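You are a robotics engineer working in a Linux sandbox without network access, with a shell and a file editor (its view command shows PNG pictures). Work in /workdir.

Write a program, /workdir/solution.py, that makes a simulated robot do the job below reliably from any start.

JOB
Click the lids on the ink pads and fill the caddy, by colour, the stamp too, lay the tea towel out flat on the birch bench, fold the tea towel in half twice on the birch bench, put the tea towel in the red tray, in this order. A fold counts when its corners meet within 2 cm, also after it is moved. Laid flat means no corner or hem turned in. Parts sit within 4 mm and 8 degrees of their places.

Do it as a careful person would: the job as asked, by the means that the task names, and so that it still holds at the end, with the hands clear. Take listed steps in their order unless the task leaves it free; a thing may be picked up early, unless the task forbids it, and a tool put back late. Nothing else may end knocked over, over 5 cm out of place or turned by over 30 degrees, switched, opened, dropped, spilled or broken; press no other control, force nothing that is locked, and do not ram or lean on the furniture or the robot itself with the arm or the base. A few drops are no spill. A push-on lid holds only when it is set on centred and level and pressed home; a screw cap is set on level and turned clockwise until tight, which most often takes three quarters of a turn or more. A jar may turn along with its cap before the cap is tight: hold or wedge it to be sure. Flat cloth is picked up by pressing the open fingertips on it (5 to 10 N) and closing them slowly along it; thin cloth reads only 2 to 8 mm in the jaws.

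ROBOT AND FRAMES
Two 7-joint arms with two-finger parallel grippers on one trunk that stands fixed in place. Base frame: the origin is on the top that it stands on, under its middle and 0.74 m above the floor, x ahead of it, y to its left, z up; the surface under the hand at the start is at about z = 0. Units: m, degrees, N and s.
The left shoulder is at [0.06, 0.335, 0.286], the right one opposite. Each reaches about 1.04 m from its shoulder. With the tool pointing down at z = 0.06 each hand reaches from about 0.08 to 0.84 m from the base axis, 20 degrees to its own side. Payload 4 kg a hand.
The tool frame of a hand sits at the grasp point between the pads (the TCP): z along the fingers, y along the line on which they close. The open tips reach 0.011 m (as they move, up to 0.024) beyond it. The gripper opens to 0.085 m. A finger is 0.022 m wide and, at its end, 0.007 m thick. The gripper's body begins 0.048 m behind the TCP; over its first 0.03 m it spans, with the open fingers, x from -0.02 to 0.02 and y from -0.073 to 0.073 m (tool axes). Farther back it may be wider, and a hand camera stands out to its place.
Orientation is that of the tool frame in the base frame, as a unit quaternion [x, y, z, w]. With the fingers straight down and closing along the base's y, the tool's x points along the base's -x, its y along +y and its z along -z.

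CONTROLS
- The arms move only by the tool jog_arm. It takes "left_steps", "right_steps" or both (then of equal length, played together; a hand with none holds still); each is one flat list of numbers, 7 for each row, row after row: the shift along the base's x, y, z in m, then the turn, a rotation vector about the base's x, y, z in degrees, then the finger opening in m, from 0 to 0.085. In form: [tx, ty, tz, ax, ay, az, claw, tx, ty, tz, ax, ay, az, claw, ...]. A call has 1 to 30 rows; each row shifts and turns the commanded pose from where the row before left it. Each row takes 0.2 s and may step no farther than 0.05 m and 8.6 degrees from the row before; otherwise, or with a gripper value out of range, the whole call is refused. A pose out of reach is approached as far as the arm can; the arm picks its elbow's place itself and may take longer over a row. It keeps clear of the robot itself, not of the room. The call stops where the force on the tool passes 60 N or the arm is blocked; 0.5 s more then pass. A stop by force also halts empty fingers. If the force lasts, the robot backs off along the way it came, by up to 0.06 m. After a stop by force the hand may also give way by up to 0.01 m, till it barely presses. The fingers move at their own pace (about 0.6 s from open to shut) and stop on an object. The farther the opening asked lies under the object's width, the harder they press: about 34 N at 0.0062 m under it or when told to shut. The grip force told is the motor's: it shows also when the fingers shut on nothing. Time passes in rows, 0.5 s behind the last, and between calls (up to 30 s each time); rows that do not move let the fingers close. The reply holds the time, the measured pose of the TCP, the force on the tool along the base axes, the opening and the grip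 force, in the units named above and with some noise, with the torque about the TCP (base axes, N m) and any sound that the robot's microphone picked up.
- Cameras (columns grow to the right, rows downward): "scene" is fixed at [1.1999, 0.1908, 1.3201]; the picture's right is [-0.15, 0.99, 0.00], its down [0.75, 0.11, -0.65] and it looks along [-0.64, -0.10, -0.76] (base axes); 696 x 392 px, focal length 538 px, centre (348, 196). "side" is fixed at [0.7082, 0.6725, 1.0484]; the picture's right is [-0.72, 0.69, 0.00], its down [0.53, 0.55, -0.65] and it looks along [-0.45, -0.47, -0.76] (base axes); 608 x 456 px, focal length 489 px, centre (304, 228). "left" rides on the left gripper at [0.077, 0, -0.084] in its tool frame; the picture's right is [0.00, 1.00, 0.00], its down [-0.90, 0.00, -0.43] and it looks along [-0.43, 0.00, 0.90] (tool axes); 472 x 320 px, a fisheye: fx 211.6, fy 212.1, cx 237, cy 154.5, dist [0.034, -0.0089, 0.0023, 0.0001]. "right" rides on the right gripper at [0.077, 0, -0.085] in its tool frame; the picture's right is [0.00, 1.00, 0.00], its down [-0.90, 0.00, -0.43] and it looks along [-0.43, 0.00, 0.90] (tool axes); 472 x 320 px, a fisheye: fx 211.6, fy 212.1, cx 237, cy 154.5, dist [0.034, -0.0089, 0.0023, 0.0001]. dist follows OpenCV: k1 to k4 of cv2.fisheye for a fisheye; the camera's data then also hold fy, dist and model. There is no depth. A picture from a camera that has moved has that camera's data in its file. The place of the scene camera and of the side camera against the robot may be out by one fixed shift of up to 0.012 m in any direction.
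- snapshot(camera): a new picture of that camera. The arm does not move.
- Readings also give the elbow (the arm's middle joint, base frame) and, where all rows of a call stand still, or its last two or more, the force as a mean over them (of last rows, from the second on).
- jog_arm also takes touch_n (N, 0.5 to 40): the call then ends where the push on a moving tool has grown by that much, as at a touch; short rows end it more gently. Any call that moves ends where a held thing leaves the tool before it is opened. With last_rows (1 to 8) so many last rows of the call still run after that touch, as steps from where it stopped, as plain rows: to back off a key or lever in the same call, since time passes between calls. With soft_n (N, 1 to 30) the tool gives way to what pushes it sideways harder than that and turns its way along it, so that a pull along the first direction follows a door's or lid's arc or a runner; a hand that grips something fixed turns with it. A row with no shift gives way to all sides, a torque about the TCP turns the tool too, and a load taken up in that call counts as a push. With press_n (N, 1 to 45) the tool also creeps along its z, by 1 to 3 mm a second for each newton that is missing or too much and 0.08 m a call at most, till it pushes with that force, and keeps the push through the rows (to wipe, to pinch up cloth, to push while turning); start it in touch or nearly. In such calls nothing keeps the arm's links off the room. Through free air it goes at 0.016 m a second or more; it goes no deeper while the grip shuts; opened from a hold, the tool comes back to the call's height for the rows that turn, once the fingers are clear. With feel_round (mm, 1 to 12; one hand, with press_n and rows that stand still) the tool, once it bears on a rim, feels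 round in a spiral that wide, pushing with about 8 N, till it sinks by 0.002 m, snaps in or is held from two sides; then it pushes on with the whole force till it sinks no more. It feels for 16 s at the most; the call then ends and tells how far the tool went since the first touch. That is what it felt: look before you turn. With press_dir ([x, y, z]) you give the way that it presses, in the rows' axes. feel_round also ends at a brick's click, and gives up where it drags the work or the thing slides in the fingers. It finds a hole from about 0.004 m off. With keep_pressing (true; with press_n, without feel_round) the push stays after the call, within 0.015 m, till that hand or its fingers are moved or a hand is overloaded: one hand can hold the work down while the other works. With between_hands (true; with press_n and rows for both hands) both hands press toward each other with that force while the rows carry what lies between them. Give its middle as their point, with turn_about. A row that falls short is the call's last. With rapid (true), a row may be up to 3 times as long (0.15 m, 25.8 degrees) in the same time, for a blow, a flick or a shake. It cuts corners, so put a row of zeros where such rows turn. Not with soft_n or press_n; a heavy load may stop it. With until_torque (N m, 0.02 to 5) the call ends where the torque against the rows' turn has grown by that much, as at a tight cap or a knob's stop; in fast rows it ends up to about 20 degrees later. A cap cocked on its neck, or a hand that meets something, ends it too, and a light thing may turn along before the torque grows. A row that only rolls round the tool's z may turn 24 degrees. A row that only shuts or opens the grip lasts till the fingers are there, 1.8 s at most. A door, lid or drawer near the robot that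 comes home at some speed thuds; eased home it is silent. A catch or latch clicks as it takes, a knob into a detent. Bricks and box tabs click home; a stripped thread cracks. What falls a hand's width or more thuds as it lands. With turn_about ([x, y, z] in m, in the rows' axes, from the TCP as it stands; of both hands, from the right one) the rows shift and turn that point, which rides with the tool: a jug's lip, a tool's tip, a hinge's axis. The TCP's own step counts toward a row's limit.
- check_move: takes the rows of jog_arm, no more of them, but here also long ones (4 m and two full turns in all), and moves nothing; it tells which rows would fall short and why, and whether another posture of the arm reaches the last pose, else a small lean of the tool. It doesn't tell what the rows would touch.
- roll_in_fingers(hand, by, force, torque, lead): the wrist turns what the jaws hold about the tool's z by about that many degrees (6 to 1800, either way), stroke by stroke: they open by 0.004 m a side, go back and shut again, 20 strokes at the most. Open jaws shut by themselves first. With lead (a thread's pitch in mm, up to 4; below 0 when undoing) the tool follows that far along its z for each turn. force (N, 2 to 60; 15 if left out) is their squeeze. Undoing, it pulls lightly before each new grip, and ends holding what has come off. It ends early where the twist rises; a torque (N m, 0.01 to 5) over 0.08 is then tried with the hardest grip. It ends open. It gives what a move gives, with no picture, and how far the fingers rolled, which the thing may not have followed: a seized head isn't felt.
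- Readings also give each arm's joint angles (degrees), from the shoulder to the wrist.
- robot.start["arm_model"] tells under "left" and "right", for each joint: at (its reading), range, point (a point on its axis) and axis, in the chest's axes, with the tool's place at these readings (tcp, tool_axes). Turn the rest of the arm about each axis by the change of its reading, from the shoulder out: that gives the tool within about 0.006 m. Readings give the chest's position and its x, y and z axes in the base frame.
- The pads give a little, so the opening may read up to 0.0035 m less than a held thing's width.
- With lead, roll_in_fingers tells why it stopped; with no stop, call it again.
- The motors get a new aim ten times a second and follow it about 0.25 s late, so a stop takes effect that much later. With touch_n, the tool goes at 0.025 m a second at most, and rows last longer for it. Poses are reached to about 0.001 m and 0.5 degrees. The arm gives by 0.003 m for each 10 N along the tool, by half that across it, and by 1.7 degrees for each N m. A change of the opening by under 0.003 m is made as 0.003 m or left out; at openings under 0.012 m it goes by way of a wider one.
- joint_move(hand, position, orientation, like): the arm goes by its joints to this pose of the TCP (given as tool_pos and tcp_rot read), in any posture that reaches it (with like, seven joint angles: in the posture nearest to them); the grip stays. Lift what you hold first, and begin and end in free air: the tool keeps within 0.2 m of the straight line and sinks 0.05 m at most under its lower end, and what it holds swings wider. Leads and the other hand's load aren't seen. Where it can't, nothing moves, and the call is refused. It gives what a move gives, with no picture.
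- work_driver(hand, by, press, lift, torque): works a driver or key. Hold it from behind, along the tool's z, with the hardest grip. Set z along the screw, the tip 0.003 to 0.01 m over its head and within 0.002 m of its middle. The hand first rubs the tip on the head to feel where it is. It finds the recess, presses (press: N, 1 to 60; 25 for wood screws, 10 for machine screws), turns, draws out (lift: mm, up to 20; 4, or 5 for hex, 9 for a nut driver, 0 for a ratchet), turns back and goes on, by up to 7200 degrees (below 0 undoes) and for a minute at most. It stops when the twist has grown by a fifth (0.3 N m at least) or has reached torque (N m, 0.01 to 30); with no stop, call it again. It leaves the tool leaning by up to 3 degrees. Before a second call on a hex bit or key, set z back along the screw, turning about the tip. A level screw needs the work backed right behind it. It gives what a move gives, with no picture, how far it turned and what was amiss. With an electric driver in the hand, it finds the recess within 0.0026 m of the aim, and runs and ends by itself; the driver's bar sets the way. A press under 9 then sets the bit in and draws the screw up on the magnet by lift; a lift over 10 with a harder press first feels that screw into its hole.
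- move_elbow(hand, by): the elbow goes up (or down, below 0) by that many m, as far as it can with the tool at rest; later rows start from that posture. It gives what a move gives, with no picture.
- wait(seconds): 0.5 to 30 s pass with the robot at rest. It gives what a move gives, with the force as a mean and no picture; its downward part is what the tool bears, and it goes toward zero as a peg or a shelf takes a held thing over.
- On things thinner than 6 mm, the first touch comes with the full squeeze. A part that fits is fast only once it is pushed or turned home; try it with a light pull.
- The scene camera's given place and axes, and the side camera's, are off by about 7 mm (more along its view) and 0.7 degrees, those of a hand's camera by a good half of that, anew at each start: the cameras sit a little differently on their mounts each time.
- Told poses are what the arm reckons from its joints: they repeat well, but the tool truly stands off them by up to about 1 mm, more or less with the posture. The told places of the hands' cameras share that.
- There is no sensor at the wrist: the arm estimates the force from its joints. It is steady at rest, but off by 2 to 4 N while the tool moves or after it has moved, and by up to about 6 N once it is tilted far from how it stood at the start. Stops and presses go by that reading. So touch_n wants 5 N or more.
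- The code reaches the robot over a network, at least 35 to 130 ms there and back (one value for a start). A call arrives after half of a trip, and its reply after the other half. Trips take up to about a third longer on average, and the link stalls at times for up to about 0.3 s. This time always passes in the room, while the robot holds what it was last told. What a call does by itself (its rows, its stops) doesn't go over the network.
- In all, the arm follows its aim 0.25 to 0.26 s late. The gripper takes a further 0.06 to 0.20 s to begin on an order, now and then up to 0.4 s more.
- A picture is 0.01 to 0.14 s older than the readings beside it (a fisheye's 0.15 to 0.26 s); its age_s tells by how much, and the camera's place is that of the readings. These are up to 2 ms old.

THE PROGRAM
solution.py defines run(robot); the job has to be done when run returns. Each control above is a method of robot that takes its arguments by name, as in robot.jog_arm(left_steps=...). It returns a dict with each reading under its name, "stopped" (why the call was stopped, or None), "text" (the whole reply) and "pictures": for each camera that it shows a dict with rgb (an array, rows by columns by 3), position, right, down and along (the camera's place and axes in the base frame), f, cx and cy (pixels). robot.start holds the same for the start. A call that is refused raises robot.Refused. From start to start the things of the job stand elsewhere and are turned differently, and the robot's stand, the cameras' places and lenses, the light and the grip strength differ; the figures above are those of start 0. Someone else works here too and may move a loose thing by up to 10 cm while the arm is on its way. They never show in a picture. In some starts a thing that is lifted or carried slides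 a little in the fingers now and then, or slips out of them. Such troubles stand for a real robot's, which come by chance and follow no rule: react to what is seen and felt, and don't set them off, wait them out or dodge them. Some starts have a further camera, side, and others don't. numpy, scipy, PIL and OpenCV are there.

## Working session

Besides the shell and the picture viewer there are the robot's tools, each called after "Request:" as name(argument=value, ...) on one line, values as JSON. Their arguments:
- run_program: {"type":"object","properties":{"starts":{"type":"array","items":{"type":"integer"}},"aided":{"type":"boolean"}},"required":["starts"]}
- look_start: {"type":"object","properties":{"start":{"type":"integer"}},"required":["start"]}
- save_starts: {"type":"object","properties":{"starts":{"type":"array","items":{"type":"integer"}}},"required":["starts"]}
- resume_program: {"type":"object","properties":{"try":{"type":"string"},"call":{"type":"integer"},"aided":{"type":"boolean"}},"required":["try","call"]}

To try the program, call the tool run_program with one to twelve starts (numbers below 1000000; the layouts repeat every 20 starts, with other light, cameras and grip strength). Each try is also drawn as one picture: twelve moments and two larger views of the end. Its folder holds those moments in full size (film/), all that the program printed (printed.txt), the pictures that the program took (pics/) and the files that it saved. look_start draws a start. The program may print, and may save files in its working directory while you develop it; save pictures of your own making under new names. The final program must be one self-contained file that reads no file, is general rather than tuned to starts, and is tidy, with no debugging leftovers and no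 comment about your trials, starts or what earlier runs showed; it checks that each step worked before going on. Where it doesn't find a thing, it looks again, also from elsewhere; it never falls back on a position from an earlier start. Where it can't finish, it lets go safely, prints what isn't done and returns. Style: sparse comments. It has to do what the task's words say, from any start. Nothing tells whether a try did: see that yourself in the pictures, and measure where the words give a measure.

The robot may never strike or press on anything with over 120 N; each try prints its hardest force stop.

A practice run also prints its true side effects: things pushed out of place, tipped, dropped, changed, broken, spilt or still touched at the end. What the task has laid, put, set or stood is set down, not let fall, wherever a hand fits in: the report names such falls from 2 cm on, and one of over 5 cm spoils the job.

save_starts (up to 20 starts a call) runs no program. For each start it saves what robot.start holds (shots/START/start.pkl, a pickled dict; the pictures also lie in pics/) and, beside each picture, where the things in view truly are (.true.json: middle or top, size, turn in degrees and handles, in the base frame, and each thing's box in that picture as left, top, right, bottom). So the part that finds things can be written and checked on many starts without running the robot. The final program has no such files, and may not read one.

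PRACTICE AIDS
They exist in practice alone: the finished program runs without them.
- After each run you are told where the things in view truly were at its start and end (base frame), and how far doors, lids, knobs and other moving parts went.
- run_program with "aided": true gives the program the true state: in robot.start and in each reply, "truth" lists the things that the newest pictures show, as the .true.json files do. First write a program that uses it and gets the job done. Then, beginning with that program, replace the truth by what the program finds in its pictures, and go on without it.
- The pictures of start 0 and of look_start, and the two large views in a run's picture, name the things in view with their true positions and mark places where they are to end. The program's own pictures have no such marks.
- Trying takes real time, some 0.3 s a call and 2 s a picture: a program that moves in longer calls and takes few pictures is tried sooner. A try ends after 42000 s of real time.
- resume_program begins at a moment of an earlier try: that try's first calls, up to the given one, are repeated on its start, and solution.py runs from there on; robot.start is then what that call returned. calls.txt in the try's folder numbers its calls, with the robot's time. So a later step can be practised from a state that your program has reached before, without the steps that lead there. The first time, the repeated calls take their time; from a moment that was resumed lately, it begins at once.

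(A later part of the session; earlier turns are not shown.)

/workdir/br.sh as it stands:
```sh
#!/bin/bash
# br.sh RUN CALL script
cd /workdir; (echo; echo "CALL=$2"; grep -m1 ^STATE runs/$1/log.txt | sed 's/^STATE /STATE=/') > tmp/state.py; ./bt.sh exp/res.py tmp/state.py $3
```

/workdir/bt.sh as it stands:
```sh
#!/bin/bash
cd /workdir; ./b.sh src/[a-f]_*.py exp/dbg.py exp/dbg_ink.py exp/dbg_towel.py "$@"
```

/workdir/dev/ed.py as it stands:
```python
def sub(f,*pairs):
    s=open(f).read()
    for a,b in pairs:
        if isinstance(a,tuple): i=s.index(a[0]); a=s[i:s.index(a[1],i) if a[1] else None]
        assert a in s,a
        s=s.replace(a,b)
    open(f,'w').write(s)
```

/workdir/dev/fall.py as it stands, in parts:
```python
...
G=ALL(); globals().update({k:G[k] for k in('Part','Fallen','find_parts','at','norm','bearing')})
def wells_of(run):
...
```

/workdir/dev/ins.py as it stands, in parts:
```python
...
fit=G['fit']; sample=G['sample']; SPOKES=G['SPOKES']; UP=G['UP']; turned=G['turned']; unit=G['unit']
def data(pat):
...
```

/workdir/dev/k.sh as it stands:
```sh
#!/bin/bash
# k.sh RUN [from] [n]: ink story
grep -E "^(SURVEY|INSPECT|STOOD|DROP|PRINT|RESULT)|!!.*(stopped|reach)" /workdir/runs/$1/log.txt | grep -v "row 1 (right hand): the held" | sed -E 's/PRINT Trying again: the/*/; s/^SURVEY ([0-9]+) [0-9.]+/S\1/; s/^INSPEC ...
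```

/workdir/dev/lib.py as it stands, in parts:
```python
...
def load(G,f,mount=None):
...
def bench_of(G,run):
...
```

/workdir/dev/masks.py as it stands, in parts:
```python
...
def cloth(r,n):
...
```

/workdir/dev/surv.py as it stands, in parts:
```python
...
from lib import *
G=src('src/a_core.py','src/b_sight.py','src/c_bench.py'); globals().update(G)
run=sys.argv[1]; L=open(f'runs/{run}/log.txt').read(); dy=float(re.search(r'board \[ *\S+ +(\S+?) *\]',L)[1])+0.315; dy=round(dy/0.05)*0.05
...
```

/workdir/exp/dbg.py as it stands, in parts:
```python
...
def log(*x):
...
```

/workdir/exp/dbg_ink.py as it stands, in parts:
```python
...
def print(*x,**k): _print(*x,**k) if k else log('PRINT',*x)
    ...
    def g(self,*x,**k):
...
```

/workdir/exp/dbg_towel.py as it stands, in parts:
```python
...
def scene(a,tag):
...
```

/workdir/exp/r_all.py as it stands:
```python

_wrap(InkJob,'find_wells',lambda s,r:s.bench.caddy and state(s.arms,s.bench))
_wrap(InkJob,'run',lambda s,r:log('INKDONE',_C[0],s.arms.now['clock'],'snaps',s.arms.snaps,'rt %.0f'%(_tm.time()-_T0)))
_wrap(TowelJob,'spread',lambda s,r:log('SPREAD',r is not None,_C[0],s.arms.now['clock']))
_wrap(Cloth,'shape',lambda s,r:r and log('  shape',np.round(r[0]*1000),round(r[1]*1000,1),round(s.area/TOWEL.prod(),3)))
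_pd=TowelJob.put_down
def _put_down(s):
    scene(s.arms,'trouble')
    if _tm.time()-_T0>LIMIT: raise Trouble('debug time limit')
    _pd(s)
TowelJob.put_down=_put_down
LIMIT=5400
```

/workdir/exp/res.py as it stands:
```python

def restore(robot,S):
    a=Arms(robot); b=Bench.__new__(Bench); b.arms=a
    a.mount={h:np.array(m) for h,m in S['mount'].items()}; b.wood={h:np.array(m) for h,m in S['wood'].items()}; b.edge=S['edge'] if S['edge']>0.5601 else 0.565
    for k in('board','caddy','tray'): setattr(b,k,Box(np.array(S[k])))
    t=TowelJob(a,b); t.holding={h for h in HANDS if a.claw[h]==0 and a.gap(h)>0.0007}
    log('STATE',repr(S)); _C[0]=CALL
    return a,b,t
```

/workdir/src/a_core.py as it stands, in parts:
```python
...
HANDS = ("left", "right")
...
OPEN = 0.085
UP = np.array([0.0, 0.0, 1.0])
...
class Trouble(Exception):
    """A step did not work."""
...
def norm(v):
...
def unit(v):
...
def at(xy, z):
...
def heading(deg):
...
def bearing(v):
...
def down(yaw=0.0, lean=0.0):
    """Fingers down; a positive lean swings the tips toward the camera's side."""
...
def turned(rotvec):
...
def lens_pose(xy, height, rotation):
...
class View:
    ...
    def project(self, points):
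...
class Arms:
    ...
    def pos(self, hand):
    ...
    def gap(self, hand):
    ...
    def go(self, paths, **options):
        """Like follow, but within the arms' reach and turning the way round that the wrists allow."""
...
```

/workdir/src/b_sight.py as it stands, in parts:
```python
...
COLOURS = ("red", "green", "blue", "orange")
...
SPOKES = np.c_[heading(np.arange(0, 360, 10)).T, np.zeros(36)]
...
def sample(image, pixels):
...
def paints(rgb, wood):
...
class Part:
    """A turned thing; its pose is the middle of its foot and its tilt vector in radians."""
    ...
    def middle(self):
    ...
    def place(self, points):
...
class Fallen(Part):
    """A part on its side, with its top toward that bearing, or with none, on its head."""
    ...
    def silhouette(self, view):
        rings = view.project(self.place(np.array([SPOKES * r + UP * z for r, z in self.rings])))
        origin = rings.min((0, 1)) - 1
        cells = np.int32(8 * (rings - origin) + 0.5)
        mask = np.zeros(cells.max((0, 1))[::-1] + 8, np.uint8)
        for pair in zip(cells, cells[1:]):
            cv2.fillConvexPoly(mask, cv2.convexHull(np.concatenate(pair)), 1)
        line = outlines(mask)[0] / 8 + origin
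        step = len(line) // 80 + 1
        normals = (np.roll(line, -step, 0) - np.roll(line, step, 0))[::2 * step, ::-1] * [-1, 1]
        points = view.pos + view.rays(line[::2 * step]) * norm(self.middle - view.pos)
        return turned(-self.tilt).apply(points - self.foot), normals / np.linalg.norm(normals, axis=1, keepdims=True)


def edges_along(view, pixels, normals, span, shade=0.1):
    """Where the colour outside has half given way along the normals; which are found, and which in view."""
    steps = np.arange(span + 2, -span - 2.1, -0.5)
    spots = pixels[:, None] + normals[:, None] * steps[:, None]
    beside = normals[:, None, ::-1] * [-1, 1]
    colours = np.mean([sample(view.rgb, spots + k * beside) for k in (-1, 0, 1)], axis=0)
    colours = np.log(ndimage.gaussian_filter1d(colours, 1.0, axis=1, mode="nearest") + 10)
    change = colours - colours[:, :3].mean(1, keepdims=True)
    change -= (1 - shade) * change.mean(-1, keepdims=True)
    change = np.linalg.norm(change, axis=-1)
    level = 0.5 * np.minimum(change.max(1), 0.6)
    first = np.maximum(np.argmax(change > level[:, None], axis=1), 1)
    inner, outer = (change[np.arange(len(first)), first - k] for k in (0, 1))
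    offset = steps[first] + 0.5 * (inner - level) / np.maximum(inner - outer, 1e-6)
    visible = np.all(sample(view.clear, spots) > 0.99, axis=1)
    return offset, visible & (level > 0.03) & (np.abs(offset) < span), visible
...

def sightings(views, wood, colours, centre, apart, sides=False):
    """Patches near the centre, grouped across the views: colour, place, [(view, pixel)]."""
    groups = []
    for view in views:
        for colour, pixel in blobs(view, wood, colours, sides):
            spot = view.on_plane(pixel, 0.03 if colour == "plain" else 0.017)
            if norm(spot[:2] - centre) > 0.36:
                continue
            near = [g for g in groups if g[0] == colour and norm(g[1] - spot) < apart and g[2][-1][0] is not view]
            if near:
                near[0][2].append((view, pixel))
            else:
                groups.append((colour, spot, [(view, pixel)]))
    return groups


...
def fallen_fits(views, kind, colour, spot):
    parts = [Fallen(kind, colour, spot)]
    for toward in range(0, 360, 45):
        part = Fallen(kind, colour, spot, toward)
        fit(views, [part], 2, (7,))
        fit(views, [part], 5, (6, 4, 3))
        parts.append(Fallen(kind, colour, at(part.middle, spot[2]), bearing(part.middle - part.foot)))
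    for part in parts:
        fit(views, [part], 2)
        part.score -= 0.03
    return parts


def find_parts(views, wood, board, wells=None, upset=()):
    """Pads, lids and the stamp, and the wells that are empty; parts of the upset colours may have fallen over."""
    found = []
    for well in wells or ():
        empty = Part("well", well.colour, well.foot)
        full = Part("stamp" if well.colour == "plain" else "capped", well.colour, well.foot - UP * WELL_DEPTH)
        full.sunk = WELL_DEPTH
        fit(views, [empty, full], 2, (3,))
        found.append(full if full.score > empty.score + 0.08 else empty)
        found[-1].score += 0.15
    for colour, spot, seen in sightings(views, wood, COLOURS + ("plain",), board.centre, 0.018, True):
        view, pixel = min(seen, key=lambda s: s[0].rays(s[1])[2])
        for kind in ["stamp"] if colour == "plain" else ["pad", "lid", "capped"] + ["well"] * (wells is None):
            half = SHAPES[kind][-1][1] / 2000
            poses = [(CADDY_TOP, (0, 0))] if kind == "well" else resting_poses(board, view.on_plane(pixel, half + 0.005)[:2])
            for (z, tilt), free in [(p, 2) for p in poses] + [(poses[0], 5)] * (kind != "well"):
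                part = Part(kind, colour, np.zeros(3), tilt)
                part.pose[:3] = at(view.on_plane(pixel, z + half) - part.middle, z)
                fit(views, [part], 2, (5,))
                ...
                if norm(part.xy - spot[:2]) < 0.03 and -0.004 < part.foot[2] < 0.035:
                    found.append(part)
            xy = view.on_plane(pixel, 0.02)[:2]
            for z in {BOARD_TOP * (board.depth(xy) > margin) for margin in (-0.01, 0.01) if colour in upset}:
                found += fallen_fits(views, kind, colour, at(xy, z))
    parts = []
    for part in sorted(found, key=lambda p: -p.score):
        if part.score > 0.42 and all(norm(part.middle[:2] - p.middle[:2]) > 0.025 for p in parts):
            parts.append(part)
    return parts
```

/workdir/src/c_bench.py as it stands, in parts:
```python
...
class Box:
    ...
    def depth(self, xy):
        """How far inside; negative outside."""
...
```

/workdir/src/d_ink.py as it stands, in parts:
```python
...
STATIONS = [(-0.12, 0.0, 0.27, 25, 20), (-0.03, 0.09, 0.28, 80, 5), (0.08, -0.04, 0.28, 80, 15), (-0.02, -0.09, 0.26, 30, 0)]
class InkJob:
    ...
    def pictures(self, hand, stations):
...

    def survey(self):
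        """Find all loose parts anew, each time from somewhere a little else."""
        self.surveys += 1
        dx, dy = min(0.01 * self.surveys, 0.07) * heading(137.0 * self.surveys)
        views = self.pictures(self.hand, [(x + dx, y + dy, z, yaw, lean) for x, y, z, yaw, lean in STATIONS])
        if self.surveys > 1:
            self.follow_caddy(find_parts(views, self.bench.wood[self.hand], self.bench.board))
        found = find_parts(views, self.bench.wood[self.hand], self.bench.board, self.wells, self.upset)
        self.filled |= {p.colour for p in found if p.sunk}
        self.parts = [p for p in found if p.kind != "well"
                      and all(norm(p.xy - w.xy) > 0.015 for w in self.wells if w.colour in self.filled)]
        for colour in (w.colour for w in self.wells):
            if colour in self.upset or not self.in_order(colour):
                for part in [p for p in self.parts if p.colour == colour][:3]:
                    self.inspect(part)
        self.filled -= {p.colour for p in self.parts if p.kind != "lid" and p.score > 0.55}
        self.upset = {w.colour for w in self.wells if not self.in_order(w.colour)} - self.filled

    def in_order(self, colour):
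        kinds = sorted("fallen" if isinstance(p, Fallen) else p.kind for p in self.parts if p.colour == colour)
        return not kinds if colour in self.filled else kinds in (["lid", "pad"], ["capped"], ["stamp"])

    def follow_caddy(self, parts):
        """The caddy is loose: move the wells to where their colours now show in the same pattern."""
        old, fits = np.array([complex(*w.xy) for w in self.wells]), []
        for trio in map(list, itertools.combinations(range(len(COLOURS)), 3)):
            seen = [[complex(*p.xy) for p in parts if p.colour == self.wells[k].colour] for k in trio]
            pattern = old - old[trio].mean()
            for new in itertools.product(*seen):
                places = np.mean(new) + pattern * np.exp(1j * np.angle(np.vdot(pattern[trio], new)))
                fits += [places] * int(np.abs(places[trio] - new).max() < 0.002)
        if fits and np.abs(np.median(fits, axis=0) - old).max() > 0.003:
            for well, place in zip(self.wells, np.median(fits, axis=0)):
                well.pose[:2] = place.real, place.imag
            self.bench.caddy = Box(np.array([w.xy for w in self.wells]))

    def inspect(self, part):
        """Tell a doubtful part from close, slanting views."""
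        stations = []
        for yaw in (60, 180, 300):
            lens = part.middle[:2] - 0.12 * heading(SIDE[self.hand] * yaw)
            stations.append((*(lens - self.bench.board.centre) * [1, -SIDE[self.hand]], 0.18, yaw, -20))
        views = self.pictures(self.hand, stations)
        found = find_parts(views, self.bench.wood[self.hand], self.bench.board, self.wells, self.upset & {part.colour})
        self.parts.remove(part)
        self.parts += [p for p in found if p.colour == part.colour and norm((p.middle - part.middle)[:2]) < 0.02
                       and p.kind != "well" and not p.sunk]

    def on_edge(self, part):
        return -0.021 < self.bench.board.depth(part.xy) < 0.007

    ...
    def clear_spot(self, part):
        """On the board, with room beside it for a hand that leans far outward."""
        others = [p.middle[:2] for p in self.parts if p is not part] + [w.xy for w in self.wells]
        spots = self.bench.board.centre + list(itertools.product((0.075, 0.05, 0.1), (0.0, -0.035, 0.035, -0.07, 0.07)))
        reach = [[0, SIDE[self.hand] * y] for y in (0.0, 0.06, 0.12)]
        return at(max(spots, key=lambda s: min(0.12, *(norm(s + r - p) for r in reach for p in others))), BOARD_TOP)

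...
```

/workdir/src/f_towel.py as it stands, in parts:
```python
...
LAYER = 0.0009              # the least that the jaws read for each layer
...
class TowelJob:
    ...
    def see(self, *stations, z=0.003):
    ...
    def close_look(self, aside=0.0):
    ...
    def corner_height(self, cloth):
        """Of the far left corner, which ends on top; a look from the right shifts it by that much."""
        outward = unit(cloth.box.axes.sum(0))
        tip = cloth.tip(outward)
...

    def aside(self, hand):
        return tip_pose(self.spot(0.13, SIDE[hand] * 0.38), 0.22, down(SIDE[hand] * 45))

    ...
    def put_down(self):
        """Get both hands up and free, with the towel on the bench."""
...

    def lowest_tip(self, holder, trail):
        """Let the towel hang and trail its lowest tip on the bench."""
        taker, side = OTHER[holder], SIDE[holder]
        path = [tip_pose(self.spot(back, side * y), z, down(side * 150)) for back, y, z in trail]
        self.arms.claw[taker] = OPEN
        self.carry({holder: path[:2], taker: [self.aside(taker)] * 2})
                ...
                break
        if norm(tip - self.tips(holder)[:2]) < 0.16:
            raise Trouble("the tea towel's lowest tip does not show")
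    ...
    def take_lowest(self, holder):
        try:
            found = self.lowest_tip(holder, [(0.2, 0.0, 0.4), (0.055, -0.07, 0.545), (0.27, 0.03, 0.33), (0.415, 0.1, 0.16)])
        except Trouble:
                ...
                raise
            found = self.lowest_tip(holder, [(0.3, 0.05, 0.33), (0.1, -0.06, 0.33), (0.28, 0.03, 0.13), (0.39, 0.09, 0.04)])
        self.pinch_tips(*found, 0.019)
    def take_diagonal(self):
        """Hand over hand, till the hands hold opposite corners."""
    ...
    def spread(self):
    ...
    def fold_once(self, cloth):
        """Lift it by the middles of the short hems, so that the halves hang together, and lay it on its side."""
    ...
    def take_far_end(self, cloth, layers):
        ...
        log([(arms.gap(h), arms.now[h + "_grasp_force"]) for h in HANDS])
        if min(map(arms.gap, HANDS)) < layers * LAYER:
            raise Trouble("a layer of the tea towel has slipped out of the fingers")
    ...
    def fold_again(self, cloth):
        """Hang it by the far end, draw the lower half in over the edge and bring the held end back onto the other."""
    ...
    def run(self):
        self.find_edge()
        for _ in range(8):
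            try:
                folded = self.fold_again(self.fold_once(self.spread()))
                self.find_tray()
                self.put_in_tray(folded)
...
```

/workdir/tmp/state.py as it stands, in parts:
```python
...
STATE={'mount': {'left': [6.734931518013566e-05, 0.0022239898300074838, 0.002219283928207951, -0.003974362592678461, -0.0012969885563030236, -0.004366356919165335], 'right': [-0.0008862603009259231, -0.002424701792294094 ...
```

```bash
cd /workdir && for s in 8 11; do dev/k.sh 061_start$s 1 200 | grep -v "^  I" | cut -c1-170 | head -42; echo; done; dev/k.sh 061_start0 60 200 | grep -v "^  I" | cut -c1-150 | head -16
```

```text
S59 g.lid:86 r.pad:84 b.lid:83 p.stamp:82 r.lid:80* b.pad:77 g.pad:72 o.pad:73 o.lid:55  
S80 r.lid:87 b.lid:87 r.pad:87 p.stamp:85 g.lid:85 b.pad:84 o.pad:81 g.pad:70 o.lid:63  
DROP (lid, blue) 89
* blue lid slipped out of the fingers.
S129 g.lid:90 r.pad:86 r.lid:83 p.stamp:82 g.pad:76 b.pad:65 b.lid^:62 o.pad:62 o.lid:58  [(lid, [0.491, -0.449, 0.008], 180)]
S205 p.stamp:80 g.capped:75 r.capped:71 o.capped:70 b.lid^:65 b.pad:66  [(lid, [0.491, -0.449, 0.008], 180)]
DROP (capped, red) 228
* red capped slipped out of the fingers.
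S261 p.stamp:78 g.capped:68 b.pad:62 b.lid^:56 r.capped>-179:66 o [(pad, [0.351, -0.357, 0.024], 90), (lid, [0.365, -0.357, 0.024], 90), (lid, [0.491, -0.449, 0.008], 180
DROP (capped, green) 271
* green capped slipped out of the fingers.
S312 p.stamp:86 b.lid^:63 b.pad:61 r.capped>-15:71 g.capped>24:60 o [(pad, [0.314, -0.472, 0.018], 90), (pad, [0.271, -0.069, 0.018], 90), (lid, [0.328, -0.476, 0.018], 9
DROP (stamp, plain) 322
* plain stamp slipped out of the fingers.
S367 b.lid^:63 b.pad:64 r.capped>-15:78 g.capped>23:61 p.stamp:57 o [(pad, [0.314, -0.472, 0.018], 90), (pad, [0.271, -0.069, 0.018], 90), (lid, [0.328, -0.476, 0.018], 9
S418 b.pad:67 b.lid^:57 r.capped>-17:72 g.capped>24:65 op [(pad, [0.314, -0.472, 0.018], 90), (pad, [0.271, -0.069, 0.018], 90), (lid, [0.328, -0.476, 0.018], 90), (lid, 
STOOD 447 b.lid^:67
S491 b.lid^:68 b.pad:60 r.capped>-15:77 g.capped>25:63 op [(pad, [0.314, -0.472, 0.018], 90), (pad, [0.271, -0.069, 0.018], 90), (lid, [0.328, -0.476, 0.018], 90), (lid, 
STOOD 521 b.lid^:71
S558 b.pad:62 b.lid^:60 r.capped>-15:77 g.capped>25:63 op [(pad, [0.314, -0.472, 0.018], 90), (pad, [0.271, -0.069, 0.018], 90), (lid, [0.328, -0.476, 0.018], 90), (lid, 
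STOOD 588 b.lid^:78
S624 b.pad:64 b.lid:64 r.capped>-15:73 g.capped>25:64 op [(pad, [0.314, -0.472, 0.018], 90), (pad, [0.271, -0.069, 0.018], 90), (lid, [0.328, -0.476, 0.018], 90), (lid, [
S671 b.capped:79 r.capped>-15:73 g.capped>-158:60 op [(pad, [0.314, -0.472, 0.018], 90), (pad, [0.271, -0.069, 0.018], 90), (lid, [0.328, -0.476, 0.018], 90), (lid, [0.28
S699 r.capped>-15:76 bop [(pad, [0.314, -0.472, 0.018], 90), (pad, [0.271, -0.069, 0.018], 90), (lid, [0.328, -0.476, 0.018], 90), (lid, [0.284, -0.063, 0.018], 90)]
STOOD 719 r.capped>-15:79
S740 r.capped^:62 g.capped>24:61 bop [(pad, [0.271, -0.069, 0.018], 90), (lid, [0.284, -0.063, 0.018], 90)]
STOOD 770 r.capped^:72
S800 r.capped^:78 g.capped>25:63 bop [(pad, [0.494, -0.32, 0.028], 180), (pad, [0.271, -0.069, 0.018], 90), (lid, [0.494, -0.32, 0.014], 180), (lid, [0.284, -0.063, 0.018
STOOD 830 r.capped^:78
S852 g.capped>24:64 bop [(pad, [0.271, -0.069, 0.018], 90), (lid, [0.284, -0.063, 0.018], 90)]
STOOD 873 g.capped>24:63
S890 r.capped>-89:67 bop [(pad, [0.492, -0.317, 0.024], 90), (pad, [1.025, -0.152, -0.722], 90), (lid, [0.492, -0.331, 0.024], 90), (lid, [1.012, -0.149, -0.722], 90)]
STOOD 913 r.capped>-89:63
S930 r.capped:60 bop [(pad, [1.025, -0.152, -0.722], 90), (lid, [1.012, -0.149, -0.722], 90)]
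S952  rbop [(pad, [1.025, -0.152, -0.722], 90), (lid, [1.012, -0.149, -0.722], 90)]
S960  rbop [(pad, [1.025, -0.152, -0.722], 90), (lid, [1.012, -0.149, -0.722], 90)]
S968  rbop [(pad, [1.025, -0.152, -0.722], 90), (lid, [1.012, -0.149, -0.722], 90)]
S976  rbop [(pad, [1.025, -0.152, -0.722], 90), (lid, [1.012, -0.149, -0.722], 90)]
S984  rbop [(pad, [1.025, -0.152, -0.722], 90), (lid, [1.012, -0.149, -0.722], 90)]
S992  rbop [(pad, [1.025, -0.152, -0.722], 90), (lid, [1.012, -0.149, -0.722], 90)]
RESULT wells still empty: green

S43 r.lid:89* b.pad:87* r.pad:85 b.lid:85 p.stamp:84 g.lid:82 o.lid:81* o.pad:73 g.pad:73  
DROP (lid, red) 52
* red lid slipped out of the fingers.
S77 b.lid:87 g.lid:85 b.pad:84* p.stamp:83 o.lid:79* o.pad:79 g.pad:74 r.pad:77 r.lid^:66  [(lid, [0.457, -0.217, 0.014], 180)]
DROP (pad, blue) 87
* blue pad slipped out of the fingers.
S122 g.lid:83 p.stamp:81 o.lid:80* o.pad:72 g.pad:70 r.pad:79 r.lid^:64 b.lid:65  [(pad, [0.53, 0.101, 0.018], 90), (lid, [0.499, -0.219, 0.014], 180)]
DROP (lid, orange) 132
* orange lid slipped out of the fingers.
S181 g.lid:88 p.stamp:84 g.pad:73 o.pad:72 o.lid^:73 r.pad:77 r.lid^:69 b.lid:64  [(pad, [0.53, 0.101, 0.018], 90), (lid, [0.499, -0.219, 0.014], 180), (lid, [0.48, -0.36
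DROP (lid, green) 191
* green lid slipped out of the fingers.
S253 p.stamp:77 o.pad:74 o.lid^:69 r.pad:77 r.lid^:67 g.lid:61 g.pad:56 b.lid:66  [(pad, [0.53, 0.101, 0.018], 90), (lid, [0.499, -0.219, 0.014], 180), (lid, [0.48, -0.36
S314 p.stamp:81 g.capped:73 o.lid^:76 o.pad:80 r.pad:78 r.lid^:65 b.lid:68  [(pad, [0.53, 0.101, 0.018], 90), (lid, [0.499, -0.219, 0.014], 180), (lid, [0.48, -0.369, 0.0
DROP (capped, green) 324
* green capped slipped out of the fingers.
S374 p.stamp:80 o.pad:75 o.lid^:75 r.pad:77 r.lid^:67 b.lid:68  [(pad, [0.53, 0.101, 0.018], 90), (pad, [0.495, -0.174, -0.722], 90), (lid, [0.499, -0.219, 0.014], 180), 
S433 o.pad:78 o.lid^:72 r.pad:80 r.lid^:67 b.lid:69 p [(pad, [0.53, 0.101, 0.018], 90), (pad, [0.495, -0.174, -0.722], 90), (lid, [0.499, -0.219, 0.014], 180), (lid, [0.4
STOOD 456 o.lid^:60
* orange lid is not in the fingers.
S504 o.lid:54* o.pad:77 r.pad:76 r.lid^:65 b.lid:68 p [(pad, [0.53, 0.101, 0.018], 90), (pad, [0.495, -0.174, -0.722], 90), (lid, [0.499, -0.219, 0.014], 180), (lid, [0.4
S546 o.pad:80 o.lid:72 r.pad:82 r.lid^:69 b.lid:66 p [(pad, [0.53, 0.101, 0.018], 90), (pad, [0.495, -0.174, -0.722], 90), (lid, [0.499, -0.219, 0.014], 180), (lid, [0.49
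* orange lid did not go over its pad.
S614 o.pad:76 o.lid^:73 r.pad:84 r.lid^:69 b.lid:69 p [(pad, [0.53, 0.101, 0.018], 90), (pad, [0.495, -0.174, -0.722], 90), (lid, [0.499, -0.219, 0.014], 180), (lid, [0.4
STOOD 643 o.lid^:63
S687 o.lid:69* o.pad:74 r.pad:83 r.lid^:69 b.lid:70 p [(pad, [0.53, 0.101, 0.018], 90), (pad, [0.495, -0.174, -0.722], 90), (lid, [0.499, -0.219, 0.014], 180), (lid, [0.4
S730 o.lid:75 o.pad:68 r.pad:82 r.lid^:67 b.lid:70 p [(pad, [0.53, 0.101, 0.018], 90), (pad, [0.495, -0.174, -0.722], 90), (lid, [0.499, -0.219, 0.014], 180), (lid, [0.49
S776 o.capped:66 r.pad:79 r.lid^:62 b.lid:68 p [(pad, [0.53, 0.101, 0.018], 90), (pad, [0.495, -0.174, -0.722], 90), (lid, [0.499, -0.219, 0.014], 180), (lid, [0.497, -0.
S819 r.pad:80 r.lid^:67 b.lid:67 op [(pad, [0.53, 0.101, 0.018], 90), (pad, [0.495, -0.174, -0.722], 90), (lid, [0.499, -0.219, 0.014], 180), (lid, [0.497, -0.161, -0.722
STOOD 848 r.lid^:83
S877 r.pad:81 r.lid:65* b.lid:68 op [(pad, [0.53, 0.101, 0.018], 90), (pad, [0.495, -0.174, -0.722], 90), (lid, [0.497, -0.161, -0.722], 90)]
S904 r.lid:87 r.pad:85 b.lid:68 op [(pad, [0.53, 0.101, 0.018], 90), (pad, [0.495, -0.174, -0.722], 90), (lid, [0.497, -0.161, -0.722], 90)]
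S939 r.capped:75 b.lid:66 op [(pad, [0.53, 0.101, 0.018], 90), (pad, [0.495, -0.174, -0.722], 90), (lid, [0.497, -0.161, -0.722], 90)]
DROP (capped, red) 949
* red capped slipped out of the fingers.
S975 r.capped:58 b.lid:62 op [(pad, [0.53, 0.101, 0.018], 90), (pad, [0.495, -0.174, -0.722], 90), (lid, [0.497, -0.161, -0.722], 90)]
S1003 b.lid:68 rpo [(pad, [0.53, 0.101, 0.018], 90), (pad, [0.495, -0.174, -0.722], 90), (lid, [0.497, -0.161, -0.722], 90)]
S1020 b.lid:69 rpo [(pad, [0.53, 0.101, 0.018], 90), (pad, [0.495, -0.174, -0.722], 90), (lid, [0.497, -0.161, -0.722], 90)]
S1036 b.lid:70 rpo [(pad, [0.53, 0.101, 0.018], 90), (pad, [0.495, -0.174, -0.722], 90), (lid, [0.497, -0.161, -0.722], 90)]
S1053 b.lid:70 rpo [(pad, [0.53, 0.101, 0.018], 90), (pad, [0.495, -0.174, -0.722], 90), (lid, [0.497, -0.161, -0.722], 90)]
S1068 b.lid:65 rpo [(pad, [0.53, 0.101, 0.018], 90), (pad, [0.495, -0.174, -0.722], 90), (lid, [0.497, -0.161, -0.722], 90)]
RESULT wells still empty: green, blue

S598 g.pad:54 b.capped>-144:58 p.stamp>-123:46 or [(pad, [0.33, -0.052, 0.018], 90), (amp, [0.442, -0.265, 0.022], 100), (lid, [0.341, -0.044, 0.018],
STOOD 611 b.capped>-144:73
S649 g.pad:54 b.capped>89:57 p.stamp>-123:44 or [(pad, [0.469, -0.376, 0.024], 90), (amp, [0.442, -0.265, 0.022], 100), (lid, [0.469, -0.39, 0.024], 9
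STOOD 670 b.capped>89:67
S707 g.pad:55 b.capped:49 p.stamp>-123:45 or [(pad, [0.469, -0.39, 0.028], 180), (amp, [0.442, -0.265, 0.022], 100), (lid, [0.469, -0.39, 0.014], 180)
S751 g.pad:56 p.stamp>-123:45 obr [(pad, [0.285, -0.28, 0.034], 180), (amp, [0.442, -0.265, 0.022], 100), (lid, [0.285, -0.28, 0.02], 180), (lid, [0.3
STOOD 774 p.stamp>-123:61
S806 g.pad:55 p.stamp:55 obr [(pad, [0.285, -0.28, 0.034], 180), (lid, [0.285, -0.28, 0.02], 180), (lid, [0.367, -0.257, 0.014], 180)]
S842 g.pad:55 opbr [(pad, [0.285, -0.28, 0.034], 180), (lid, [0.285, -0.28, 0.02], 180), (lid, [0.367, -0.257, 0.014], 180)]
S874 g.pad:54 opbr [(pad, [0.285, -0.28, 0.034], 180), (lid, [0.285, -0.28, 0.02], 180), (lid, [0.367, -0.257, 0.014], 180)]
S896 g.pad:51 opbr [(pad, [0.285, -0.28, 0.034], 180), (lid, [0.285, -0.28, 0.02], 180), (lid, [0.367, -0.257, 0.014], 180)]
S920 g.pad:50 opbr [(pad, [0.285, -0.28, 0.034], 180), (lid, [0.285, -0.28, 0.02], 180), (lid, [0.367, -0.257, 0.014], 180)]
S945 g.pad:54 opbr [(pad, [0.285, -0.28, 0.034], 180), (lid, [0.285, -0.28, 0.02], 180), (lid, [0.367, -0.257, 0.014], 180)]
S970 g.pad:54 opbr [(pad, [0.285, -0.28, 0.034], 180), (lid, [0.285, -0.28, 0.02], 180), (lid, [0.367, -0.257, 0.014], 180)]
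S1002 g.pad:51 opbr [(pad, [0.285, -0.28, 0.034], 180), (lid, [0.285, -0.28, 0.02], 180), (lid, [0.367, -0.257, 0.014], 180)]
S1026 g.pad:51 opbr [(pad, [0.285, -0.28, 0.034], 180), (lid, [0.285, -0.28, 0.02], 180), (lid, [0.367, -0.257, 0.014], 180)]
```

```bash
cd /workdir && python3 - <<'E'
import sys; sys.path.insert(0,'dev')
from ed import sub
sub('src/b_sight.py',
('''        return turned(-self.tilt).apply(points - self.foot), normals / np.linalg.norm(normals, axis=1, keepdims=True)
''','''        return turned(-self.tilt).apply(points - self.foot), normals / np.linalg.norm(normals, axis=1, keepdims=True)

    def contrast(self, view, light, dark, facing=-1.0):
        """How much brighter it is along one ring than along another."""
        sides = SPOKES @ unit(turned(-self.tilt).apply(view.pos - self.middle))
        rings = np.array([SPOKES[sides >= min(facing, sides.max())] * r + UP * z for r, z in (light, dark)]) / 1000
        return -np.median(np.diff(np.log(10 + sample(view.rgb.mean(-1), view.project(self.place(rings)))), axis=0))

    def shading(self, views):
        """The outline hardly tells the ends apart; a lid's bright rim, a flat foot or the dark seam does."""
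        if self.kind == "lid" and self.toward is None:
            return np.clip(2 * np.median([self.contrast(v, (17, 0), (13, 0)) for v in views]), -0.4, 0.12)
        if self.kind == "capped" and self.toward is None:
            return 0.04 if max(self.contrast(v, (6, 0), (14.5, 0)) for v in views) < 0.04 else -0.4
        if self.kind == "capped":
            return np.clip(2 * np.mean([self.contrast(v, (18, 16.7), (18, 19.3), 0.4) for v in views]), -0.1, 0.1)
        return 0.06 if self.kind == "stamp" and self.toward is not None else -0.03
'''),
("part.score -= 0.03\n","part.score += part.shading(views)\n"),
('''            parts.append(part)
    return parts''','''            parts.append(part)
    masks = [paints(view.rgb, wood) for view in views]
    for part in parts:
        if part.kind not in ("stamp", "well") and not part.sunk:
            spots = part.middle + np.array([SPOKES * r for r in (0.005, 0.01, 0.014)])
            part.colour = max(COLOURS, key=lambda c: sum(sample(m[c] & v.clear, v.project(spots)).sum() for m, v in zip(masks, views)))
    return parts'''),
('''COLOURS + ("plain",), board.centre, 0.018, True):''','''COLOURS + ("plain",), np.mean([v.pos[:2] for v in views], 0), 0.018, True):'''))
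sub('src/d_ink.py',
(('''    def survey(self)''','''    def follow_caddy'''),'''    def survey(self):
        """Find all loose parts anew, each time from somewhere a little else; look farther for those that rolled off."""
        self.surveys += 1
        self.parts, wanted = [], {w.colour for w in self.wells}
        dx, dy = min(0.01 * self.surveys, 0.07) * heading(137.0 * self.surveys)
        for inward in (0.0, 0.3, -0.17):
            views = self.pictures(self.hand, [(x + dx, y + dy + inward, z, yaw, lean) for x, y, z, yaw, lean in STATIONS])
            if self.surveys > 1 and not inward:
                self.follow_caddy(find_parts(views, self.bench.wood[self.hand], self.bench.board))
            found = find_parts(views, self.bench.wood[self.hand], self.bench.board, self.wells, self.upset)
            self.filled |= {p.colour for p in found if p.sunk and not inward}
            self.add([p for p in found if p.colour in wanted])
            for colour in sorted(wanted):
                if colour in self.upset or not self.in_order(colour):
                    for part in [p for p in self.parts if p.colour == colour and p in found][:3]:
                        self.inspect(part)
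            wanted = {c for c in self.upset - self.filled if sum(1 + (p.height > 0.03) for p in self.parts if p.colour == c) < 2}
            if not wanted:
                break
        self.filled -= {p.colour for p in self.parts if p.kind != "lid" and p.score > 0.55}
        self.upset = {w.colour for w in self.wells if not self.in_order(w.colour)} - self.filled

    def add(self, found):
        taken = [w.xy for w in self.wells if w.colour in self.filled] + [p.middle[:2] for p in self.parts]
        self.parts += [p for p in found if p.kind != "well" and not p.sunk and all(norm(p.middle[:2] - xy) > 0.015 for xy in taken)]
        self.parts.sort(key=lambda p: -p.score)

    def in_order(self, colour):
        kinds = sorted("fallen" if isinstance(p, Fallen) else p.kind for p in self.parts if p.colour == colour)
        return not kinds if colour in self.filled else kinds in (["lid", "pad"], ["capped"], ["stamp"])

'''),
(('''        found = find_parts(views, self.bench.wood[self.hand], self.bench.board, self.wells, self.upset & {part.colour})''','''    def on_edge'''),
'''        found = find_parts(views, self.bench.wood[self.hand], self.bench.board, self.wells, self.upset & {part.colour})
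        self.parts.remove(part)
        self.add([p for p in found if norm((p.middle - part.middle)[:2]) < 0.02])

'''),
("(0.075, 0.05, 0.1), (0.0, -0.035, 0.035, -0.07, 0.07)","(0.03, 0.005, 0.06), (0.0, -0.035, 0.035, -0.07, 0.07)"))
E
cat > dev/ins4.py <<'E'
from ins import *
bad=n=0
for run,c,fs,kind,col,t,T in data(sys.argv[1]):
    V=[load(G,f) for f in fs]; b=bench_of(G,run); xy=np.mean([q['centre'][:2] for q in T.values()],0)
    s0=G['sightings']; G['sightings']=lambda *x:[g for g in s0(*x) if norm(g[1][:2]-xy)<0.04]
    P=[p for p in find_parts(V,b.wood['right'],b.board,wells_of(run),G['COLOURS']+('plain',)) if norm(p.middle[:2]-xy)<0.02]; G['sightings']=s0
    ok=len(P)==1 and P[0].kind==kind and abs(norm(P[0].tilt)-t['tilt'])<25
    if ok and kind=='capped' and abs(t['tilt']-90)<20: ok=abs(G['wrap'](bearing(np.subtract(T['lid']['centre'],t['centre']))-P[0].toward))<15
    n+=1; bad+=not ok
    if not ok or P[0].colour!=col or P[0].score<0.5: print(run,c,col,kind,t['tilt'],list(map(name,P)),'' if ok else 'BAD')
print(n,bad)
E
python3 dev/ins4.py '061_*'
```

```text
061_start0 57 green pad 0 ['g.lid^:0.56'] BAD
061_start0 204 orange capped 0 ['r.capped:0.78'] 
061_start0 346 green lid 180 ['g.lid^:0.50'] 
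061_start11 473 orange lid 167 ['o.lid:0.54'] BAD
061_start8 491 green pad 90 ['g.capped>24:0.76'] BAD
061_start8 845 orange capped 0 ['r.capped:0.63'] 
56 3
```

```bash
cd /workdir && cat > tmp/q.py <<'E'
import sys; sys.path.insert(0,'dev')
from ins import *
for run,c,fs,kind,col,t,T in data('061_*'):
    if not(kind=='pad' and t['tilt']<5 or kind=='lid' and t['tilt']>170): continue
    V=[load(G,f) for f in fs]; xy=np.array(t['centre'][:2]); z=0.006*(bench_of(G,run).board.depth(xy)>0)
    p=Fallen('lid',col,at(xy,z)); fit(V,[p],2); q=Part('pad',col,at(xy,z)); fit(V,[q],2)
    print(kind,col,run[9:],c,'lid^ %.2f pad %.2f'%(p.score,q.score),np.round([p.contrast(v,(17,0),(13,0)) for v in V],2))
E
python3 tmp/q.py | sort
```

```text
lid blue 3 135 lid^ 0.52 pad 0.20 [0.93 0.71 0.52]
lid blue 3 229 lid^ 0.56 pad 0.22 [0.96 0.65 0.48]
lid blue 8 115 lid^ 0.65 pad 0.31 [0.43 0.9  0.94]
lid blue 8 544 lid^ 0.63 pad 0.26 [0.43 0.87 1.12]
lid green 0 127 lid^ 0.41 pad 0.32 [0.47 0.42 0.13]
lid green 0 346 lid^ 0.38 pad 0.19 [0.87 0.83 0.46]
lid orange 11 159 lid^ 0.76 pad 0.29 [0.55 0.82 0.65]
lid orange 11 591 lid^ 0.76 pad 0.38 [0.55 0.79 0.89]
lid orange 3 186 lid^ 0.69 pad 0.37 [0.9  0.65 0.65]
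lid orange 3 676 lid^ 0.84 pad 0.27 [0.81 0.66 0.43]
lid red 11 114 lid^ 0.67 pad 0.22 [0.62 0.77 1.02]
lid red 11 77 lid^ 0.69 pad 0.23 [0.74 0.73 0.85]
pad blue 3 128 lid^ 0.51 pad 0.71 [ 0.07 -0.05 -0.04]
pad blue 8 107 lid^ 0.45 pad 0.65 [ 0.03 -0.02  0.09]
pad blue 8 469 lid^ 0.50 pad 0.60 [ 0.   -0.    0.06]
pad green 0 57 lid^ 0.47 pad 0.54 [0.12 0.05 0.04]
pad green 11 246 lid^ 0.50 pad 0.55 [0.02 0.01 0.05]
pad orange 11 150 lid^ 0.38 pad 0.72 [-0.    0.    0.03]
pad orange 3 179 lid^ 0.40 pad 0.78 [ 0.05 -0.02 -0.01]
pad orange 8 51 lid^ 0.49 pad 0.73 [ 0.02 -0.03  0.08]
pad red 11 70 lid^ 0.44 pad 0.77 [ 0.05 -0.03  0.07]
```

```bash
cd /workdir && python3 - <<'E'
import sys; sys.path.insert(0,'dev')
from ed import sub
sub('src/b_sight.py',("np.clip(2 * np.median([self.contrast(v, (17, 0), (13, 0)) for v in views]), -0.4, 0.12)","min(np.median([self.contrast(v, (17, 0), (13, 0)) for v in views]) - 0.2, 0.15)"))
E
awk '/c 499 /,/c 720 /' runs/060_start48/log.txt | grep -v "elbow\|shape\|SHAPE" | cut -c1-200 | head -90; cat dev/pl.py
```

```text
 see c 499 t 987.0 [[454, 91, 5], [451, 93, 14], [454, 93, 1], [457, 83, 2]] 0.26 0.019
  SIDES [-0.4  4.   5.7  3.1] 5.2 1.053
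   miss 505 left [-1.0, 2.0, -4.0] [ 0.3 -1.2 -0.3]
slid c 506 t 1006.4 [[588, 90, -3], [587, 93, 7], [579, 92, -15], [588, 83, -8]] 0.26 0.016
   miss 511 left [-0.0, -1.0, 4.0] [-4.7  0.1  6.8]
[(0.004, 38.7), (0.004, 38.8)]
[(0.004, 39.0), (0.0035, 38.6)]
PRINT Starting on the tea towel again: a layer of the tea towel has slipped out of the fingers.
 trouble c 513 t 1024.4 [[477, 87, 284], [476, 93, 284], [477, 85, 280], [478, 79, 287]] 0.04 0.287
   tips [[333.0, 62.0, 51.0], [334.0, -62.0, 51.0]]
 see c 523 t 1045.2 [[364, 81, 20], [352, 84, 30], [386, 72, 20], [371, 72, 20]] 0.12 0.055
 pinch c 528 [('l', [319.0, 71.0], 131, 79, 0.0088)]
   miss 529 left [-0.0, 2.0, -4.0] [ 0.7 -1.9 -1.9]
   miss 530 left [0.0, 1.0, -4.0] [ 1.7 -1.1 -1.1]
 see c 532 t 1068.3 [[163, 97, 174], [145, 102, 187], [181, 120, 172], [177, 101, 174]] 0.07 0.209
   miss 533 left [-1.0, 2.0, -4.0] [ 0.   0.7 -0.1]
   miss 534 left [-0.0, 2.0, -4.0] [ 1.4 -2.  -1.5]
 see c 536 t 1079.2 [[188, 87, 55], [170, 92, 67], [205, 109, 54], [201, 91, 55]] 0.1 0.092
 see c 538 t 1080.7 [[188, 87, 55], [170, 92, 67], [205, 109, 54], [201, 91, 55]] 0.1 0.092
PRINT Trying again: the tea towel's lowest tip does not show.
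 see c 542 t 1092.4 [[163, 96, 175], [145, 101, 187], [181, 119, 173], [177, 100, 175]] 0.07 0.21
 see c 546 t 1103.3 [[188, 86, 56], [170, 91, 68], [205, 110, 54], [201, 91, 56]] 0.1 0.093
 see c 548 t 1104.8 [[188, 86, 56], [170, 91, 68], [205, 110, 54], [201, 91, 56]] 0.1 0.093
PRINT Trying again: the tea towel's lowest tip does not show.
 trouble c 549 t 1104.8 [[188, 86, 56], [170, 91, 68], [205, 110, 54], [201, 91, 56]] 0.1 0.093
 see c 559 t 1125.7 [[399, 30, 18], [375, 58, 28], [414, -11, 16], [404, 4, 17]] 0.14 0.041
   miss 564 left [-2.0, 1.0, -4.0] [ 0.5 -1.1 -1.1]
 pinch c 564 [('l', [369.0, 52.0], 83, 63, 0.004)]
   miss 565 left [-2.0, 1.0, -5.0] [ 1.5 -1.9 -2.1]
   miss 566 left [-2.0, 1.0, -5.0] [ 1.9 -1.5 -0.4]
 see c 568 t 1147.5 [[155, 108, 174], [122, 107, 189], [191, 131, 161], [177, 114, 176]] 0.07 0.2
 see c 572 t 1158.4 [[181, 97, 60], [149, 96, 75], [213, 127, 42], [200, 106, 66]] 0.12 0.086
 see c 574 t 1159.9 [[181, 97, 60], [149, 96, 75], [213, 127, 42], [200, 106, 66]] 0.12 0.086
   miss 576 right [-11.0, 4.0, 24.0] [-18.1 -14.4  51.1]
 pinch c 576 [('r', [306.0, 22.0], -9, 75, 0.0752)]
PRINT Trying again: a hand did not get to its place.
 see c 580 t 1175.0 [[156, 105, 185], [125, 107, 193], [183, 143, 162], [177, 114, 185]] 0.07 0.205
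 see c 584 t 1186.6 [[181, 95, 67], [150, 97, 73], [208, 131, 35], [200, 105, 65]] 0.12 0.086
 see c 586 t 1188.1 [[181, 95, 67], [150, 97, 73], [208, 131, 35], [200, 105, 65]] 0.12 0.086
   miss 588 right [-11.0, 5.0, 25.0] [-12.4 -11.9  53.8]
 pinch c 588 [('r', [305.0, 24.0], -9, 75, 0.0752)]
PRINT Trying again: a hand did not get to its place.
 trouble c 589 t 1192.0 [[153, 94, 50], [123, 98, 58], [184, 136, 28], [172, 105, 43]] 0.13 0.069
   !! 590 1193.5 jog_arm ['stops so far: 1, the hardest at 63 N', 'stopped in row 4 (right hand): the force on the tool passed its limit at 63 N (the readings are from after the stop) (hand on the oth
   !! 591 1199.5 jog_arm ['stops so far: 1, the hardest at 63 N']
   miss 591 left [1.0, -0.0, -16.0] [-1.1 -0.2 -1.6]
   !! 592 1200.7 jog_arm ['stops so far: 1, the hardest at 63 N']
   !! 593 1202.1 jog_arm ['stops so far: 1, the hardest at 63 N']
   !! 594 1205.5 jog_arm ['stops so far: 1, the hardest at 63 N']
   !! 596 1208.9 jog_arm ['stops so far: 1, the hardest at 63 N']
   !! 597 1213.0 joint_move ['stops so far: 1, the hardest at 63 N']
 see c 599 t 1213.0 [[398, -42, 54], [388, 5, 36], [377, -110, 1], [364, -114, 17]] 0.1 0.075
   !! 600 1215.2 jog_arm ['stops so far: 1, the hardest at 63 N']
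   !! 601 1218.3 jog_arm ['stops so far: 1, the hardest at 63 N']
   !! 602 1220.1 jog_arm ['stops so far: 1, the hardest at 63 N']
   !! 603 1226.9 jog_arm ['stops so far: 1, the hardest at 63 N']
   !! 604 1228.0 wait ['stops so far: 1, the hardest at 63 N']
   !! 605 1229.2 jog_arm ['stops so far: 1, the hardest at 63 N']
 pinch c 605 [('r', [276.0, -36.0], -180, 81, 0.0061)]
   !! 606 1232.8 jog_arm ['stops so far: 1, the hardest at 63 N']
   !! 607 1237.2 jog_arm ['stops so far: 1, the hardest at 63 N']
   !! 608 1239.9 jog_arm ['stops so far: 1, the hardest at 63 N']
 see c 609 t 1239.9 [[225, -128, 118], [237, -54, 152], [180, -127, 84], [177, -154, 111]] 0.08 0.218
   !! 610 1243.7 jog_arm ['stops so far: 1, the hardest at 63 N']
   !! 611 1247.3 jog_arm ['stops so far: 1, the hardest at 63 N']
   !! 612 1250.0 jog_arm ['stops so far: 1, the hardest at 63 N']
 see c 613 t 1250.0 [[266, -104, 8], [269, -30, 54], [256, -89, 1], [231, -127, 1]] 0.1 0.103
   !! 614 1251.6 jog_arm ['stops so far: 1, the hardest at 63 N']
 see c 615 t 1251.6 [[266, -104, 8], [269, -30, 54], [256, -89, 1], [231, -127, 1]] 0.1 0.103
PRINT Trying again: the tea towel's lowest tip does not show.
   !! 616 1256.7 jog_arm ['stops so far: 1, the hardest at 63 N']
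   !! 617 1261.1 jog_arm ['stops so far: 1, the hardest at 63 N']
   !! 618 1263.8 jog_arm ['stops so far: 1, the hardest at 63 N']
 see c 619 t 1263.8 [[226, -125, 118], [241, -60, 151], [185, -122, 84], [172, -146, 108]] 0.08 0.219
   !! 620 1268.3 jog_arm ['stops so far: 1, the hardest at 63 N']
   !! 621 1272.7 jog_arm ['stops so far: 1, the hardest at 63 N']
   !! 622 1275.3 jog_arm ['stops so far: 1, the hardest at 63 N']
 see c 623 t 1275.3 [[264, -104, 6], [273, -39, 53], [260, -91, 1], [224, -123, 1]] 0.1 0.104
   !! 624 1276.8 jog_arm ['stops so far: 1, the hardest at 63 N']
 see c 625 t 1276.8 [[264, -104, 6], [273, -39, 53], [260, -91, 1], [224, -123, 1]] 0.1 0.104
PRINT Trying again: the tea towel's lowest tip does not show.
 trouble c 626 t 1276.8 [[264, -104, 6], [273, -39, 53], [260, -91, 1], [224, -123, 1]] 0.1 0.104
   !! 627 1279.0 jog_arm ['stops so far: 1, the hardest at 63 N']
   !! 628 1284.6 jog_arm ['stops so far: 1, the hardest at 63 N']
   !! 629 1285.8 jog_arm ['stops so far: 1, the hardest at 63 N']
   !! 630 1287.2 jog_arm ['stops so far: 1, the hardest at 63 N']
   !! 631 1289.8 jog_arm ['stops so far: 1, the hardest at 63 N']
   !! 633 1293.1 jog_arm ['stops so far: 1, the hardest at 63 N']
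 see c 635 t 1293.1 [[396, 62, 1], [366, 118, 16], [352, 33, 1], [393, 14, 1]] 0.12 0.079
   !! 636 1295.4 jog_arm ['stops so far: 1, the hardest at 63 N']
# pl.py cols scale run:call ... or run:a-b
import sys,glob,cv2; sys.path.insert(0,'dev'); from mont import mont
ims=[];lab=[];run=sys.argv[3]
for a in sys.argv[4:]:
    s,c=a.split(':'); lo,hi=(c.split('-')*2)[:2]
    for f in sorted(glob.glob(f'runs/{run}_start{s}/f0*.jpg')):
        n=int(f.split('/')[-1][1:5])
        if int(lo)<=n<=int(hi): ims.append(cv2.resize(cv2.imread(f),None,fx=float(sys.argv[2]),fy=float(sys.argv[2]),interpolation=cv2.INTER_AREA)); lab.append(f'{s}:{n}')
cv2.imwrite('tmp/a.png',mont(ims,int(sys.argv[1]),lab))
```

```bash
cd /workdir && python3 - <<'E'
import sys; sys.path.insert(0,'dev')
from ed import sub
sub('src/f_towel.py',
(('''        """Of the far left corner''','''    def aside'''),'''        """Of the far left corner, which ends on top: a low look along the diagonal shifts it outward."""
        outward = unit(cloth.box.axes.sum(0))
        tip = cloth.tip(outward)
        self.arms.claw["left"] = OPEN
        self.arms.go({"right": [self.aside("right")]})
        low = self.see({"left": lens_pose(tip - 0.22 * outward, 0.14, down(bearing(outward), -25))}, z=0.0)
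        shift = (low.tip(outward, tip) - tip) @ outward
        self.arms.shift("left", UP * 0.1)
        return 0.14 * shift / (0.22 + shift)

'''),
('''    def lowest_tip(self, holder, trail):''','''    def lowest_tip(self, holder, yaw, trail):'''),
("z, down(side * 150)) for back, y, z in trail]","z, down(side * yaw)) for back, y, z in trail]"),
("self.lowest_tip(holder, [(0.2, 0.0","self.lowest_tip(holder, 150, [(0.2, 0.0"),
("self.lowest_tip(holder, [(0.3, 0.05","self.lowest_tip(holder, -15, [(0.3, 0.05"),
("[:2]) < 0.16:","[:2]) < 0.17:"),
('''        if min(map(arms.gap, HANDS)) < layers * LAYER:''','''        if arms.gap("left") < layers * LAYER or arms.gap("right") < 0.8 * layers * LAYER:'''),
('''        for _ in range(8):
            try:
                folded = self.fold_again(self.fold_once(self.spread()))
''','''        for attempt in range(8):
            try:
                folded = self.fold_again(self.fold_once(self.spread()))
                if self.corner_height(folded) > 0.015 + 0.003 * attempt:
                    raise Trouble("the top corner of the tea towel stands up")
'''))
E
cat > exp/r_g2.py <<'E'

def run(robot):
    a,b,t=restore(robot,STATE); b.edge=0.5633
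    try:
        c=t.close_look(-0.025); t.corner_height(c); log(a.now['left_joint angles'])
        c=t.fold_again(c); t.corner_height(c); t.put_down()
        t.take_diagonal(); log('PRINT diagonal')
    except Trouble as e: log('TROUBLE',e); scene(a,'trouble')
    t.put_down()
E
./br.sh 053_start20 347 "exp/r_all.py exp/r_g2.py"
```

```text
(no output)
```

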